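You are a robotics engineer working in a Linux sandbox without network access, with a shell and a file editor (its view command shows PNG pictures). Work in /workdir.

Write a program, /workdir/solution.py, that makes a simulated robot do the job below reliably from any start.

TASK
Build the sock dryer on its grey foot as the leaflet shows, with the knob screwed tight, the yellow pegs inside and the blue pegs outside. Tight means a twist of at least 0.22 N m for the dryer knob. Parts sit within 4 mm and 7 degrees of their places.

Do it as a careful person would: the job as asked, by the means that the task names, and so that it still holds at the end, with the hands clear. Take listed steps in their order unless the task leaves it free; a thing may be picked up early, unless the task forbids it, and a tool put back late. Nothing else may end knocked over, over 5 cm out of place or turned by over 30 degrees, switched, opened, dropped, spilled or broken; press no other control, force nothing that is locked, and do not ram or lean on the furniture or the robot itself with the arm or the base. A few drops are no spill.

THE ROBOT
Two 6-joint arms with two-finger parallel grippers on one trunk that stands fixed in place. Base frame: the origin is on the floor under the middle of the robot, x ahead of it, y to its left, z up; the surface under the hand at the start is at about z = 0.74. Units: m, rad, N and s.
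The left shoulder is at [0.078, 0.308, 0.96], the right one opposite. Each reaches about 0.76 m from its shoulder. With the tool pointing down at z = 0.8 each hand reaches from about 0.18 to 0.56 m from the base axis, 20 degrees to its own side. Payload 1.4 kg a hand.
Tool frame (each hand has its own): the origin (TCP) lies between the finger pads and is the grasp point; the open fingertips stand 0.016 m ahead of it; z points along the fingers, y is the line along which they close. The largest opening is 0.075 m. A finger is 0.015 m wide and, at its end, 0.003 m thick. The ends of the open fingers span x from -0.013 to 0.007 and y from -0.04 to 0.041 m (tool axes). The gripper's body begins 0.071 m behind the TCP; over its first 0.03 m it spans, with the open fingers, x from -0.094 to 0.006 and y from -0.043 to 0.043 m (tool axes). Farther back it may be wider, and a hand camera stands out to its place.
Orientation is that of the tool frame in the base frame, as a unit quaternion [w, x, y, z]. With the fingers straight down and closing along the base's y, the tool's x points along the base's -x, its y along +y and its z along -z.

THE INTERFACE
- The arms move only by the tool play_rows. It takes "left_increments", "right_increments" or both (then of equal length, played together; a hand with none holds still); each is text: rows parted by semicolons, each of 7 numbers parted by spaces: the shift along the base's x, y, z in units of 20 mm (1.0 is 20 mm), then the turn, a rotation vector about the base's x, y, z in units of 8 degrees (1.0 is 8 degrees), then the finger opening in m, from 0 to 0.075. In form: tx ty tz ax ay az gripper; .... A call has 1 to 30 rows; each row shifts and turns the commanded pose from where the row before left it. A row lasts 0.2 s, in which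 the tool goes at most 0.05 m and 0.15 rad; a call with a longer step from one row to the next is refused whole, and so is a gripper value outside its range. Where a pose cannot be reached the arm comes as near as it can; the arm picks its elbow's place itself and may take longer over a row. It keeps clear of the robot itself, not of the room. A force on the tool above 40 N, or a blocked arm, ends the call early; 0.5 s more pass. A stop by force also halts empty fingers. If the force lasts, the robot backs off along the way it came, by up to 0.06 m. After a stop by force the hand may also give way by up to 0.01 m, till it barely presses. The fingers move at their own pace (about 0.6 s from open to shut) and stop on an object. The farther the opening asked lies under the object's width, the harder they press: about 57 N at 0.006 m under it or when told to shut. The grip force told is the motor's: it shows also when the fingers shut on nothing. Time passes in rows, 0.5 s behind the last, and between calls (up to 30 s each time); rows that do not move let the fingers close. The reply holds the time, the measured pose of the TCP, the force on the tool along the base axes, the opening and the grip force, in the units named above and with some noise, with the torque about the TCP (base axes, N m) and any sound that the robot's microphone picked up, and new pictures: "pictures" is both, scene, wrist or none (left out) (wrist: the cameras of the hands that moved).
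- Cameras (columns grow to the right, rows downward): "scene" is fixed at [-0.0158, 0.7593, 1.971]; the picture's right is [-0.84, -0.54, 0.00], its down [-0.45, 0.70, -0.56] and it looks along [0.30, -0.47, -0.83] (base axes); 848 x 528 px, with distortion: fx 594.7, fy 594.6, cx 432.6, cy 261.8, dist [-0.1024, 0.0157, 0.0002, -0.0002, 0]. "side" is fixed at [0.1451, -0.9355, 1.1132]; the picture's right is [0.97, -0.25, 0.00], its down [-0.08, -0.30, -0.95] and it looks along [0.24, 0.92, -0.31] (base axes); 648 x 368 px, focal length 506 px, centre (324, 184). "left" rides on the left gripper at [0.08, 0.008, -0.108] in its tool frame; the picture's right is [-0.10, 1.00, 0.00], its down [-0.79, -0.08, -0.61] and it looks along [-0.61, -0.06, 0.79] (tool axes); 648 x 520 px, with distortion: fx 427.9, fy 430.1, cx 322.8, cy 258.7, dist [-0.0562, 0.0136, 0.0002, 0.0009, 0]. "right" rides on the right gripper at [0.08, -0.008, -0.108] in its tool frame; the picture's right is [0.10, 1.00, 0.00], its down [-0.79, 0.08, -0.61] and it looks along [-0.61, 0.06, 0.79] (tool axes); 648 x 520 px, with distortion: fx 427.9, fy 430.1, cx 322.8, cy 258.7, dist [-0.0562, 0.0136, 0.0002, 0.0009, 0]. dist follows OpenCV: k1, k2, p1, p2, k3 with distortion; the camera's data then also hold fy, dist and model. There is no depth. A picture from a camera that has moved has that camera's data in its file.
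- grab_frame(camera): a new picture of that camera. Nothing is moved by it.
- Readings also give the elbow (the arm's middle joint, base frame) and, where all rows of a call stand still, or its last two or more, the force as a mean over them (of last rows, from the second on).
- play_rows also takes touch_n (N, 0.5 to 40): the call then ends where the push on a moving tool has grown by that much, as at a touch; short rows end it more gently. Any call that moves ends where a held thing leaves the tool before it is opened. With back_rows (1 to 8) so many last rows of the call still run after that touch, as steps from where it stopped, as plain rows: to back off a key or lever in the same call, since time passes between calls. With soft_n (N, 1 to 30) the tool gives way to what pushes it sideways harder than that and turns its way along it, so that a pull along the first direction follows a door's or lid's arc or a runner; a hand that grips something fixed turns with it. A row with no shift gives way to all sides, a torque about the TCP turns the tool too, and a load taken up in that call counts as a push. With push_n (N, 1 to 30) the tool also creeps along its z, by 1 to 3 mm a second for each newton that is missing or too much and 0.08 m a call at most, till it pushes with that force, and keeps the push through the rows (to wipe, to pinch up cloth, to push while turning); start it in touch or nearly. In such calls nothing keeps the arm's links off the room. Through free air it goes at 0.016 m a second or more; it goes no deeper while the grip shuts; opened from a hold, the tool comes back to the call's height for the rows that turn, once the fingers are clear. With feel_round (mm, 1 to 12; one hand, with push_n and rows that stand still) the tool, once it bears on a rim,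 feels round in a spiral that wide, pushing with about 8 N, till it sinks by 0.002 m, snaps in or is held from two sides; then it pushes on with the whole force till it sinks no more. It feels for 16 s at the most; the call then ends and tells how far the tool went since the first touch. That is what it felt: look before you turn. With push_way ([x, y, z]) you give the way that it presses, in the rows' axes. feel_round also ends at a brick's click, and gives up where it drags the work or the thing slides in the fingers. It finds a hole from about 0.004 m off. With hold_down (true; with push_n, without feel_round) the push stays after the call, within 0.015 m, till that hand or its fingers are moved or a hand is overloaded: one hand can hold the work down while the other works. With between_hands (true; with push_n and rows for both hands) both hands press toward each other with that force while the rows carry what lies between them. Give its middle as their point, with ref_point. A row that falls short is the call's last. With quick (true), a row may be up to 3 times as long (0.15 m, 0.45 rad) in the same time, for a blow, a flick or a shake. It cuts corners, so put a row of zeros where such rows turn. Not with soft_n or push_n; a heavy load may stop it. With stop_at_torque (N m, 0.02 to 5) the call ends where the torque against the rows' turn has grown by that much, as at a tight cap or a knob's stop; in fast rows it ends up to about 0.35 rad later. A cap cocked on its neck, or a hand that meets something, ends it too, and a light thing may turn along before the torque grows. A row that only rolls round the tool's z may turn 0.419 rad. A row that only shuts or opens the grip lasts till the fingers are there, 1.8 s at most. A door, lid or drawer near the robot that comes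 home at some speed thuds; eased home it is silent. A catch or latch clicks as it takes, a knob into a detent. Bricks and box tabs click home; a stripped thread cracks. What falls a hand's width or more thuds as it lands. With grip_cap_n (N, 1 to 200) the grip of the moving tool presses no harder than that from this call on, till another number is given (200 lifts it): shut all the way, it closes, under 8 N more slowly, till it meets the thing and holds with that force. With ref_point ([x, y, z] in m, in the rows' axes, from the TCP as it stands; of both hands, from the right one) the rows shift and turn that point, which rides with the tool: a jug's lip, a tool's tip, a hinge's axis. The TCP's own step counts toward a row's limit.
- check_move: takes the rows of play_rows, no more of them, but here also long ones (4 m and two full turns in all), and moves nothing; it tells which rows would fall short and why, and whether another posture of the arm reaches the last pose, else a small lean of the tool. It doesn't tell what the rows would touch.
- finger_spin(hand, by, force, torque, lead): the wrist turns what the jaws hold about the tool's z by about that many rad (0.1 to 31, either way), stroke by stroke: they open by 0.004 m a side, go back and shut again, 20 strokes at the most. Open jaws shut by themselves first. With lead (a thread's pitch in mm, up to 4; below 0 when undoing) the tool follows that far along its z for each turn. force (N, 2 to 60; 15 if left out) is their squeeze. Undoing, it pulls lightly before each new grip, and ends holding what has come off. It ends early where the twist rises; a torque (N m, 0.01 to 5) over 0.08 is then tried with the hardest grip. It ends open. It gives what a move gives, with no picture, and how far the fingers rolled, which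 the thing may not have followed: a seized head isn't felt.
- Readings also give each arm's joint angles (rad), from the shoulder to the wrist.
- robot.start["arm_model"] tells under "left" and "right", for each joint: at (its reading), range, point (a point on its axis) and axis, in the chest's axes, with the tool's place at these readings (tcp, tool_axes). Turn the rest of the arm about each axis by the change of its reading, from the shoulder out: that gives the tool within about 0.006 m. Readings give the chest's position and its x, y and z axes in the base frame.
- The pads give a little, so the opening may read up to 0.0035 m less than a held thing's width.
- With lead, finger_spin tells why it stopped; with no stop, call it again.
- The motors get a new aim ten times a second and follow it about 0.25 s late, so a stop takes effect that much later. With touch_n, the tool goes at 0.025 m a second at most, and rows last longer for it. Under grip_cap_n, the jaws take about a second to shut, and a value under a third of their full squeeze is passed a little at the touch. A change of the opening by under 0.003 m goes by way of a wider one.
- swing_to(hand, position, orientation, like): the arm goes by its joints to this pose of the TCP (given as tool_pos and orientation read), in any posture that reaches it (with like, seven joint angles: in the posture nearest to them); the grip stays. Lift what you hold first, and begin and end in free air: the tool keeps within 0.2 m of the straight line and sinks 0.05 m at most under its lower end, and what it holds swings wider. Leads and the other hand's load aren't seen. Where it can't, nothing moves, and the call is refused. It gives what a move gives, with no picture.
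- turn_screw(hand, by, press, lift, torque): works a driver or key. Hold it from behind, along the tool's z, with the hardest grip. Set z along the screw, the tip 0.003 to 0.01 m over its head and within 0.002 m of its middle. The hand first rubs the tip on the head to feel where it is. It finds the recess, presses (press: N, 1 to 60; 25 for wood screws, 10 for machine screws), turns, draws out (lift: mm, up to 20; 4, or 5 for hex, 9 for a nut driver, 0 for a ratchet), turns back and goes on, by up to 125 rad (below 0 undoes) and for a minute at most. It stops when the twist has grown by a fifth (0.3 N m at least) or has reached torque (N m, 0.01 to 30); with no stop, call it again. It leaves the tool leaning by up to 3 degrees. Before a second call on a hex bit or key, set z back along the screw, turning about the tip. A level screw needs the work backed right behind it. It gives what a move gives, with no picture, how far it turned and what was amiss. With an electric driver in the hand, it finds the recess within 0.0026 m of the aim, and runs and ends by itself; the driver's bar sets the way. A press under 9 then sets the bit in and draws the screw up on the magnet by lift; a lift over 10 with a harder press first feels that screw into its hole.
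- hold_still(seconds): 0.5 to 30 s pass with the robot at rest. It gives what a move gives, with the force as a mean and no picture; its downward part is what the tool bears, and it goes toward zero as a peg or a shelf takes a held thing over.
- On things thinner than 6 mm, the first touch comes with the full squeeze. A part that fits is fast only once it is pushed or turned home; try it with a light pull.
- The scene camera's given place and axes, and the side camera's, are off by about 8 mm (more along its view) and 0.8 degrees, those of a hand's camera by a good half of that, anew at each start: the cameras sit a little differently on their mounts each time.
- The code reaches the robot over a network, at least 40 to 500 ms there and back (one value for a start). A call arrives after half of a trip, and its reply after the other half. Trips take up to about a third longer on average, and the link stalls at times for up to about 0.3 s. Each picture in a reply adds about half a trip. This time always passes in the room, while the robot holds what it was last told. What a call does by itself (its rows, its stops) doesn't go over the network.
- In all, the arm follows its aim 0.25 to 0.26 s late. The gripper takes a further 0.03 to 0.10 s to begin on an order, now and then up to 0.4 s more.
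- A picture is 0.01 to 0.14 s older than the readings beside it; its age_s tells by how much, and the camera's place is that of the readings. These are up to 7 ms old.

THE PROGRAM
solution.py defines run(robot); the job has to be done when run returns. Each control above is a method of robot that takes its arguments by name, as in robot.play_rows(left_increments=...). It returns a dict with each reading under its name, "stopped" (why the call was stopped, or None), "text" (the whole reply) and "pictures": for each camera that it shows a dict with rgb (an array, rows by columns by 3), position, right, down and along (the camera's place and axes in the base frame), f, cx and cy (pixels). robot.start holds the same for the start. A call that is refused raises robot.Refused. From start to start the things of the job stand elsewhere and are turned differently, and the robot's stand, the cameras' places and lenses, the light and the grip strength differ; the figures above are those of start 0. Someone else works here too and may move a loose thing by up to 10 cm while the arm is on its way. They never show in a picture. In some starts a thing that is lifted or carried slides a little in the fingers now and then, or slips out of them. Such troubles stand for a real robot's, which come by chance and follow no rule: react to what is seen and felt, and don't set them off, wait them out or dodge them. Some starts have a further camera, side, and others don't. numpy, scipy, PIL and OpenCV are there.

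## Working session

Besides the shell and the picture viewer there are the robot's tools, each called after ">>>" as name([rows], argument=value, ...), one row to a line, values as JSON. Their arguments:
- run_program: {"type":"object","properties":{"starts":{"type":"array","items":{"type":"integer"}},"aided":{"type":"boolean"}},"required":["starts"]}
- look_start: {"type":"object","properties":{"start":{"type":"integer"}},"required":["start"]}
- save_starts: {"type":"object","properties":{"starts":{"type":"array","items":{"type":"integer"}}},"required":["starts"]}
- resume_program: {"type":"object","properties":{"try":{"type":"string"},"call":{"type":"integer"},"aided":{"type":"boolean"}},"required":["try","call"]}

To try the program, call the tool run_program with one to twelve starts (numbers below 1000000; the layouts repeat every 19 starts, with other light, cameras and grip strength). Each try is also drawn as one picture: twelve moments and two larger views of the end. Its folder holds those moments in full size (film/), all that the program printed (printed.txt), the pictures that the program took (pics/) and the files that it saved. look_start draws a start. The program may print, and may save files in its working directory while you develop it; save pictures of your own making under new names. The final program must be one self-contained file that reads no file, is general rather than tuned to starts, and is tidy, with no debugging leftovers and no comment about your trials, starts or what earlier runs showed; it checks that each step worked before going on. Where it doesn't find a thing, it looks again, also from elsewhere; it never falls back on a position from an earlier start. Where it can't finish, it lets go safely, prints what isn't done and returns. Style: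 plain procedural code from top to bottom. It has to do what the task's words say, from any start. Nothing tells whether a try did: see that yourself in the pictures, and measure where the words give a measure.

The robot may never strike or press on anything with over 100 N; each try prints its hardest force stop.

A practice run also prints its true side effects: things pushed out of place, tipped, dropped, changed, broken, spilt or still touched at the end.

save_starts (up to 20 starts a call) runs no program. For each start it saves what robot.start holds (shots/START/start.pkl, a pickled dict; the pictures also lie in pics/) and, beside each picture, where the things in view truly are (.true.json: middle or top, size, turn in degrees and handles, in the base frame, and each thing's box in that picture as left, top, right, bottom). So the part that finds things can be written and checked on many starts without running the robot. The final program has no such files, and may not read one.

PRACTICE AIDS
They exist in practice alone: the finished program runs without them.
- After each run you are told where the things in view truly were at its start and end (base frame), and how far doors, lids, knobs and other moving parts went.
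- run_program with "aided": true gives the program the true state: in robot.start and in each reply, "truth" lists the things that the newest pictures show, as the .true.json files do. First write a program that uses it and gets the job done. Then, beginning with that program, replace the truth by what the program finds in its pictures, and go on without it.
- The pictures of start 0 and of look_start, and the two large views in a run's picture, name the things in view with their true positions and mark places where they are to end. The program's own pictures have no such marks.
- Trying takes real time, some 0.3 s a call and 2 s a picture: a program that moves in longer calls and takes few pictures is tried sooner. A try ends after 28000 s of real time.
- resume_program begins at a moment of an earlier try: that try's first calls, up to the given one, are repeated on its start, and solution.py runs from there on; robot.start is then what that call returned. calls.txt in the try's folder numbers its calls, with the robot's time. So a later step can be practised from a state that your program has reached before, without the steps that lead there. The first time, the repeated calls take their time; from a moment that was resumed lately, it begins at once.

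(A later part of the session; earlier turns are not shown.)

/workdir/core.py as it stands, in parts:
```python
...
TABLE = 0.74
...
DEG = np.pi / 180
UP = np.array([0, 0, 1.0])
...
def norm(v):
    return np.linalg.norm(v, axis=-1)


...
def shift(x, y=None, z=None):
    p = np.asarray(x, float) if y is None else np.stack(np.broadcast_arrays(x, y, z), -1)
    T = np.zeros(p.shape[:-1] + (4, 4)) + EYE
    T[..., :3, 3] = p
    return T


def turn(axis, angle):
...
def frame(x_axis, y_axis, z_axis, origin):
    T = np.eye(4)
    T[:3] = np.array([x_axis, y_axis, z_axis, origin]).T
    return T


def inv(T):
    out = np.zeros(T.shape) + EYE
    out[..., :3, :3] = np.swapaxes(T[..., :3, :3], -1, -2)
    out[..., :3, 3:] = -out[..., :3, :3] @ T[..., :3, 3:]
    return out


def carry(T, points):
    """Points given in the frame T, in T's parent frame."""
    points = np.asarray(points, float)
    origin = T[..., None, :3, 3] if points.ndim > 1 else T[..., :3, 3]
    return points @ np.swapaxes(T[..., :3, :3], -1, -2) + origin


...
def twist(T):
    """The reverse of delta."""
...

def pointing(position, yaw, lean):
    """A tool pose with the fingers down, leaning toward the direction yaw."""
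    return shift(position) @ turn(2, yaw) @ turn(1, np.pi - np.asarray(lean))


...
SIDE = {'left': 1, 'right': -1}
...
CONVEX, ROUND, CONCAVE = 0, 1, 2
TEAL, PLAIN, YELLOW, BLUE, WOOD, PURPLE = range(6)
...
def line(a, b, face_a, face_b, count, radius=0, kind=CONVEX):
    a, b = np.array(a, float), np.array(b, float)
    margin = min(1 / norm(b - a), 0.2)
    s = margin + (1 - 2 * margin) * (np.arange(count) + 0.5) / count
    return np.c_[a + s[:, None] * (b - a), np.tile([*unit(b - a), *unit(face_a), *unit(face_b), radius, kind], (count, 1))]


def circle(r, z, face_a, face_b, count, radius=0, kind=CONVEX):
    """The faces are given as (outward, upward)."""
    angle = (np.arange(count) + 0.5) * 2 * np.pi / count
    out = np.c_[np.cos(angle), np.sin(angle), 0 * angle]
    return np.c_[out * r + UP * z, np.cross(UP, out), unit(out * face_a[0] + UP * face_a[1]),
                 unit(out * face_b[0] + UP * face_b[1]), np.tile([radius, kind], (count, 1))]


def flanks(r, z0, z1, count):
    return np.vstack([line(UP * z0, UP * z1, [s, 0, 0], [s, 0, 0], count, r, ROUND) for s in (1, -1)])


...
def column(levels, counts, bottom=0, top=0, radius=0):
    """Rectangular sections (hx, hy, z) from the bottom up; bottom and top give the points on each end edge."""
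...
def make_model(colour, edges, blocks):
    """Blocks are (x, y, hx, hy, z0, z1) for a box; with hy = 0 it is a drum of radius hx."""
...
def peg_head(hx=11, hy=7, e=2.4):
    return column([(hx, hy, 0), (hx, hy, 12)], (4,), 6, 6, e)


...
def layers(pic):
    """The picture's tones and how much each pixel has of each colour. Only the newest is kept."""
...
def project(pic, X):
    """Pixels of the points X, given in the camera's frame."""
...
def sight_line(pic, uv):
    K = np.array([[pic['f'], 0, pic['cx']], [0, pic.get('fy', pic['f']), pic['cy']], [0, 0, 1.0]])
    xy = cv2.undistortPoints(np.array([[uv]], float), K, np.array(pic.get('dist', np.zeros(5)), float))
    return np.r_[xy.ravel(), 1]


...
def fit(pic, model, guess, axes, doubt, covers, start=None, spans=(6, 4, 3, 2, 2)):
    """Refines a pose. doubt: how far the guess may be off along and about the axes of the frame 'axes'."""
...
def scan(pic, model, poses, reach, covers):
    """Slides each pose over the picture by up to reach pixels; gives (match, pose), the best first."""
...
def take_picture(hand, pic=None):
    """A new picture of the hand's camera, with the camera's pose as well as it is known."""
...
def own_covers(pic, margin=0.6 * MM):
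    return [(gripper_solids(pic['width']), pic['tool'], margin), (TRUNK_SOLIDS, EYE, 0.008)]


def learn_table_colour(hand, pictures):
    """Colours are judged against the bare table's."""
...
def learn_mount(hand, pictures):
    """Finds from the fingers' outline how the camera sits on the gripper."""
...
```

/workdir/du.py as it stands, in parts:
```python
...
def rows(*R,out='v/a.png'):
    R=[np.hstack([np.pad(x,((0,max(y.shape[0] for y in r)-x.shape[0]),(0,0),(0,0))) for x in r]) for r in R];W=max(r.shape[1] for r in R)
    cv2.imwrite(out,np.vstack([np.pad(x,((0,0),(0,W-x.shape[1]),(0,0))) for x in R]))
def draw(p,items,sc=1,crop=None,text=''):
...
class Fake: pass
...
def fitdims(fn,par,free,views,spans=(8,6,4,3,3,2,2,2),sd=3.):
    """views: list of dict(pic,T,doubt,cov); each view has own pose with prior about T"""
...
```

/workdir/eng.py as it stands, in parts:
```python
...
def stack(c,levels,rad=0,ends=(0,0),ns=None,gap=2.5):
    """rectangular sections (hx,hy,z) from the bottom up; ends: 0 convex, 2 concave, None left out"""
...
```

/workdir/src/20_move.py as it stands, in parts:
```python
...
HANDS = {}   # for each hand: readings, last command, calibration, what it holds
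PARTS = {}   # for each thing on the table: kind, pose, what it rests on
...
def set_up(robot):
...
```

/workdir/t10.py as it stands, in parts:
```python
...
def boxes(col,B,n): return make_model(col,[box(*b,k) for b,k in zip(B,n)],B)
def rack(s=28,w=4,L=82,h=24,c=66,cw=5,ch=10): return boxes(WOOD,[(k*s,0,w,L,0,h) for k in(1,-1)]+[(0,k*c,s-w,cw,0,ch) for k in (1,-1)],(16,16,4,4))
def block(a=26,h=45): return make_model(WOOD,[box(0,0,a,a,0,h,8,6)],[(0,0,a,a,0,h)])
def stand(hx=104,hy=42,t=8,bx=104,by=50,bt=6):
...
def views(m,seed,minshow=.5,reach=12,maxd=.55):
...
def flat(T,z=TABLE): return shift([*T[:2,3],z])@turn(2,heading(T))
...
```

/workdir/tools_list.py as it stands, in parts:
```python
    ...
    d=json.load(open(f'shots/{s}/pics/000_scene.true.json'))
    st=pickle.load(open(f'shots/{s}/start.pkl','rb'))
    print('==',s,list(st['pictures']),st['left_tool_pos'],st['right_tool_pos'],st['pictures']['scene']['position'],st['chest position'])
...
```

View /workdir/v/a.png

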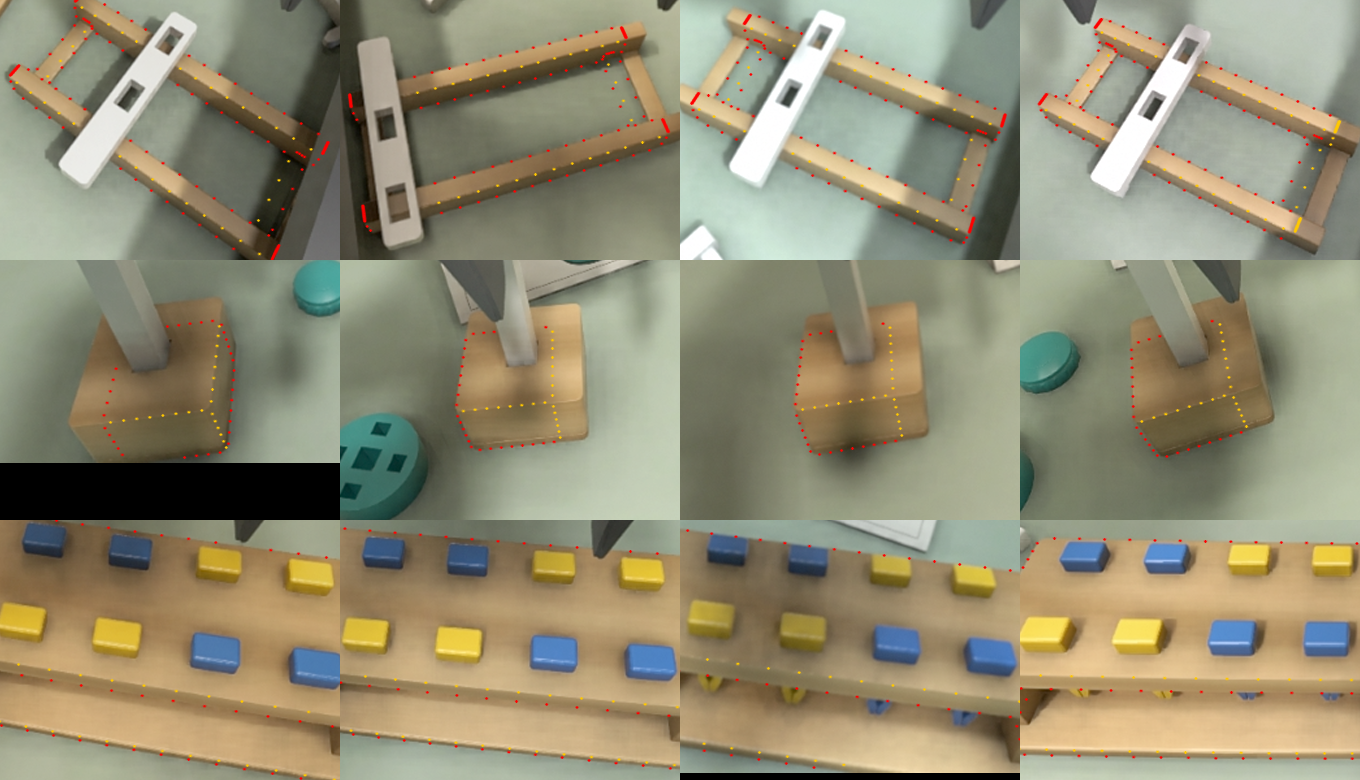

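```bash
cd /workdir; python - <<'E'
s=open('t10.py').read().split('out=[]')[0]
s=s.replace('s=28,w=4,L=82,h=24,c=66,cw=5,ch=10','s=30,w=5,L=90,h=24,c=80,cw=5,ch=10').replace('a=26,h=45','a=35,h=45')
s+='''
for fn,par,seed in ((rack,dict(s=30,w=5,L=90,h=24,c=80,cw=5,ch=10),rackseed),(block,dict(a=35,h=45),lambda:[flat(PARTS['post']['T'])])):
    V=views(fn(),seed,reach=25 if fn is block else 10);par=fitdims(fn,par,list(par),V,spans=(10,8,8,6,6,4,3,3,2,2),sd=6)
    print(np.percentile([fit(v['pic'],fn(**par),v['fit'],v['fit'],v['doubt'],v['cov'])['score'] for v in V],[10,50,90]))
log=pickle.load(open('runs/005_start2/log.pkl','rb'))+pickle.load(open('runs/007_start2/log.pkl','rb'))
r=Fake();r.start=pickle.load(open('shots/2/start.pkl','rb'));set_up(r)
for h in SIDE:
    p=take_picture(h,r.start['pictures'][h]);learn_table_colour(h,[p]);learn_mount(h,[p])
def get(tag,h):
    e=[e for e in log if e['tag']==tag][-1];HANDS[h]['width']=e[h+'_gripper_width'];return take_picture(h,e['pictures'][h])
def big(p,uv,r,s): 
    u,v=uv;a=(255*(p['rgb'][...,::-1]/255.)**0.6).astype(np.uint8)[::-1,::-1][v-r[1]:v+r[1],u-r[0]:u+r[0]];return cv2.resize(a,None,fx=s,fy=s,interpolation=cv2.INTER_CUBIC)
rows([big(get('knob0','left'),(320,352),(55,45),4),big(get('knob2','left'),(306,330),(60,45),4)],[big(get('g3','right'),(325,365),(55,95),3),big(get('g2','right'),(325,365),(55,95),3),big(get('pb1','right'),(325,365),(55,95),3)])
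'''
open('t11.py','w').write(s)
E
python t11.py
```

```text
{'s': 30.12, 'w': 4.92, 'L': 90.25, 'h': 22.92, 'c': 82.85, 'cw': 5.54, 'ch': 2.77} sd [0.06 0.06 0.13 0.25 0.16 0.13 0.39] res 0.13 20
[0.46 0.76 0.98]
{'a': 34.77, 'h': 44.93} sd [0.08 0.22] res 0.42 37
[0.68 0.75 0.89]
```

View /workdir/v/a.png

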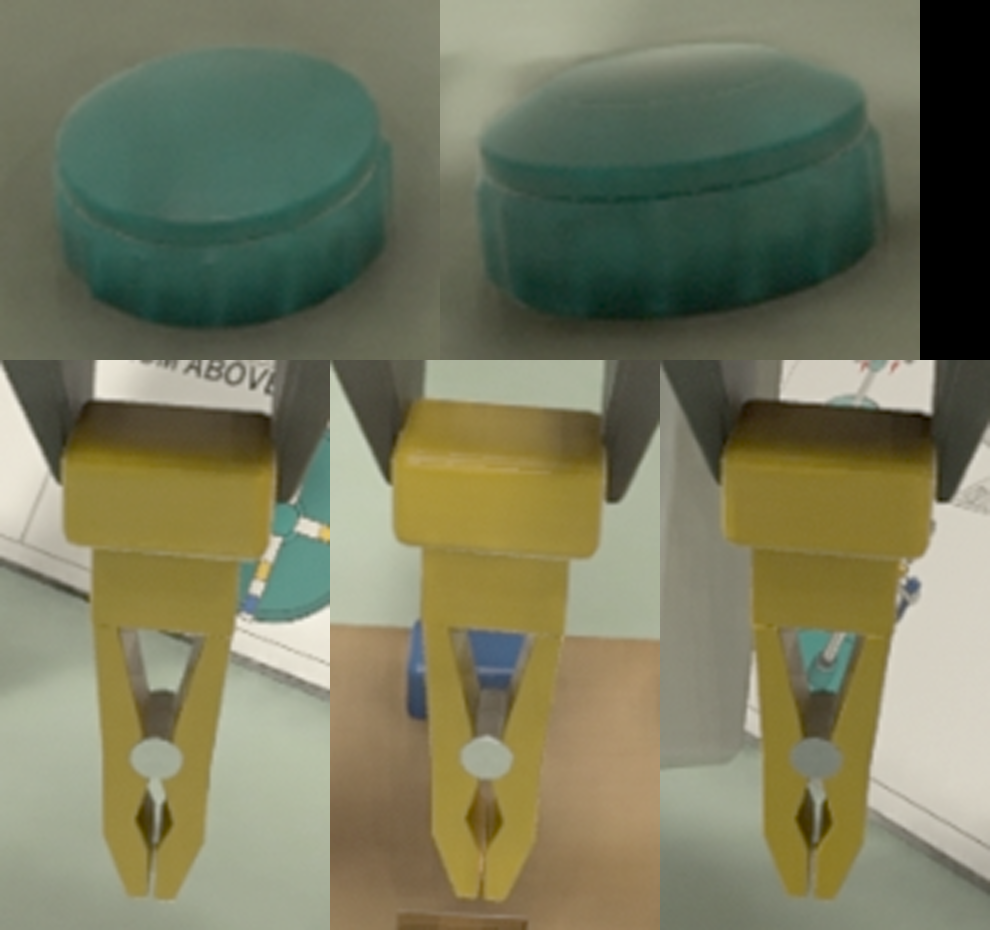

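```bash
cd /workdir; python - <<'E'
s=open('t11.py').read()
s=s.split('for fn,par,seed')[0]+'log='+s.split('log=')[1].split('def big')[0]
s+='''
def knob(R=20,h=11.5,R2=19.3,h2=14.5): return make_model(TEAL, [circle(R, 0, (1, 0), (0, -1), 44), flanks(R, 0, h, 6), circle(R2, h2, (1, 0), (0.3, 1), 44),circle(R2, h, (1, 0), (1, 0.5), 44,kind=CONCAVE)],[(0, 0, 18.5, 0, 0, 14)])
V=[]
for tag,uv in (('knob0',(320,352)),('knob2',(306,330)),('knob1',None),('postb0',(167,303))):
    p=get(tag,'left')
    if uv is None:
        n,l,st,c=cv2.connectedComponentsWithStats((layers(p)[1][TEAL]>.5).astype(np.uint8));k=min((k for k in range(1,n) if st[k,4]>800),key=lambda k:norm(c[k]-[324,200]));uv=(647-c[k][0],519-c[k][1])
    d=p['T'][:3,:3]@sight_line(p,(647-uv[0],519-uv[1]));e=p['T'][:3,3];t=(.749-e[2])/d[2]
    T=scan(p,knob(),[shift(e+d*t*k-UP*.009) for k in np.arange(.8,1.2,.02)],15,own_covers(p))[0][1];V.append(dict(pic=p,T=T,cov=own_covers(p),doubt=[.02,.02,.02,.1,.1,.01]))
par=fitdims(knob,dict(R=20,h=11.5,R2=19.3,h2=14.5),['h','R2','h2'],V,spans=(6,4,4,3,3,2,2,2))
A=[draw(v['pic'],[(knob(**par),v['fit'],v['cov'])],3,(170,130)) for v in V]
def peg(w0=8,w1=6.8,w2=3.2,t=4.5,z0=-10,z1=-42,z2=-52,e=2.4,zp=-29,rp=3,wi=4.8):
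    body=column([(w2,t,z2),(w1,t,z1),(w0,t,z0),(w0,t,0)],(5,14,4),bottom=6);E=[peg_head(e=e),body]
    for s in(1,-1):
        E+=[line([-wi,s*t,z0],[wi,s*t,z0],[0,s,0],[0,0,-1],6)]
        a=np.arange(12)*np.pi/6;o=np.c_[np.cos(a),0*a,np.sin(a)]
        E+=[np.c_[o*rp+[0,s*(t+.2),zp],np.cross(o,[0,1,0]),np.tile([0,s,0],(12,1)),np.tile([0,s,0],(12,1)),np.zeros((12,2))]]
    return make_model(YELLOW,E,[(0,0,10,6,1,11),(0,0,6,t-.2,-44,1)])
V=[]
for tag in ('g2','g3','pb1','pb2'):
    p=get(tag,'right');cov=own_covers(p)
    c=scan(p,peg(),[p['tool']@turn(1,np.pi)@turn(1,l*DEG)@shift([dx,0,-.016])@turn(2,np.pi/2) for l in range(-40,41,5) for dx in(-.005,0,.005,.01)],25,cov)[0]
    V.append(dict(pic=p,T=c[1],cov=cov,axes=p['tool'],doubt=[.01,.002,.01,.02,.15,.02]))
par=fitdims(peg,dict(w0=8,w1=6.8,w2=3.2,t=4.5,z0=-10,z1=-42,z2=-52,e=2.4,zp=-29,rp=3,wi=4.8),['w0','w1','w2','z0','z1','e','zp','rp'],V,spans=(8,6,6,4,4,3,3,2,2,2))
for v in V: print(twist(inv(v['pic']['tool'])@v['fit']@turn(2,-np.pi/2)@turn(1,np.pi))*[1e3,1e3,1e3,57.3,57.3,57.3],v['pic']['width'])
rows(A,[draw(v['pic'],[(peg(**par),v['fit'],v['cov'])],3,(170,290)) for v in V])
'''
open('t12.py','w').write(s)
E
python t12.py
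```

```text
{'R': 20.0, 'h': 10.19, 'R2': 18.7, 'h2': 13.2} sd [0.27 0.2  0.24] res 0.34 4
{'w0': 7.74, 'w1': 5.65, 'w2': 2.92, 't': 4.5, 'z0': -11.07, 'z1': -43.35, 'z2': -52.0, 'e': 2.5, 'zp': -29.35, 'rp': 3.09, 'wi': 4.8} sd [0.09 0.15 0.23 0.17 0.97 0.32 0.33 0.19] res 0.22 4
[ 9.5  -0.05 15.11  0.65 28.65 -0.1 ] 0.0207
[ 9.65 -0.28 14.88  0.38 28.29 -0.03] 0.0207
[ 9.12 -0.17 15.81  0.54 28.68 -0.06] 0.0207
[ 9.01 -0.11 16.02  0.59 28.87 -0.16] 0.0207
```

View /workdir/v/a.png

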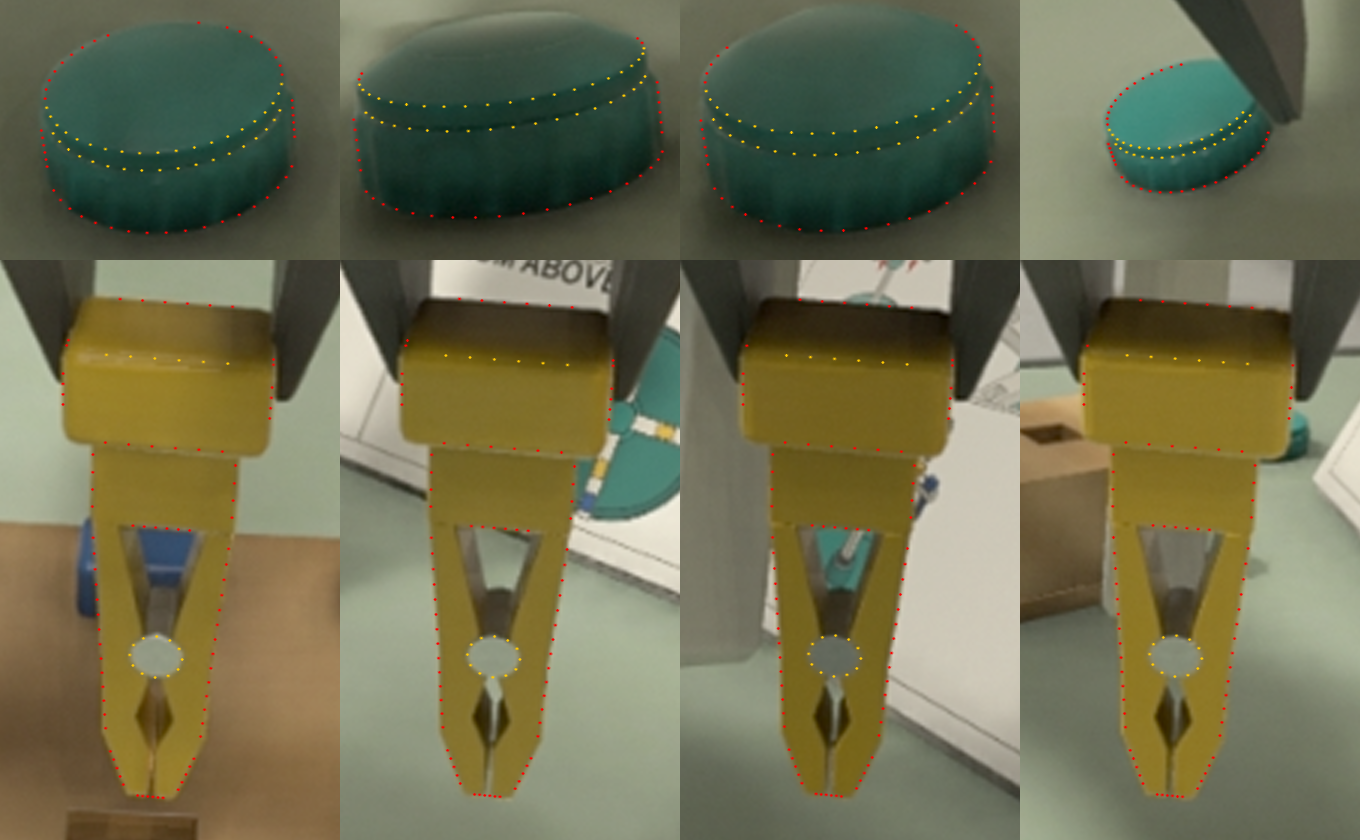

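```bash
cd /workdir; cat > t13.py <<'E'
from du import *
# top-down rectified scene pictures
out=[]
for s in range(19):
    st=pickle.load(open(f'shots/{s}/start.pkl','rb'));p=dict(st['pictures']['scene']);p['T']=frame(p['right'],p['down'],p['along'],p['position'])
    X,Y=np.meshgrid(np.arange(.86,.1,-.004),np.arange(.64,-.72,-.004),indexing='ij');uv=project(p,carry(inv(p['T']),np.stack([X,Y,0*X+TABLE],-1).reshape(-1,3))).reshape(*X.shape,2).astype(np.float32)
    im=cv2.remap(p['rgb'][...,::-1].copy(),uv[...,0],uv[...,1],cv2.INTER_LINEAR);im=(255*(im/255.)**.8).astype(np.uint8)
    for x in(.2,.4,.6,.8):
        for y in np.arange(-.6,.61,.2): cv2.circle(im,(int((.64-y)/.004),int((.86-x)/.004)),1,(0,0,255),-1)
    cv2.putText(im,str(s),(4,14),0,.5,(0,255,255),1);out.append(im)
rows(out[:4],out[4:8],out[8:12],out[12:16],out[16:])
E
python t13.py
```

```text
(no output)
```

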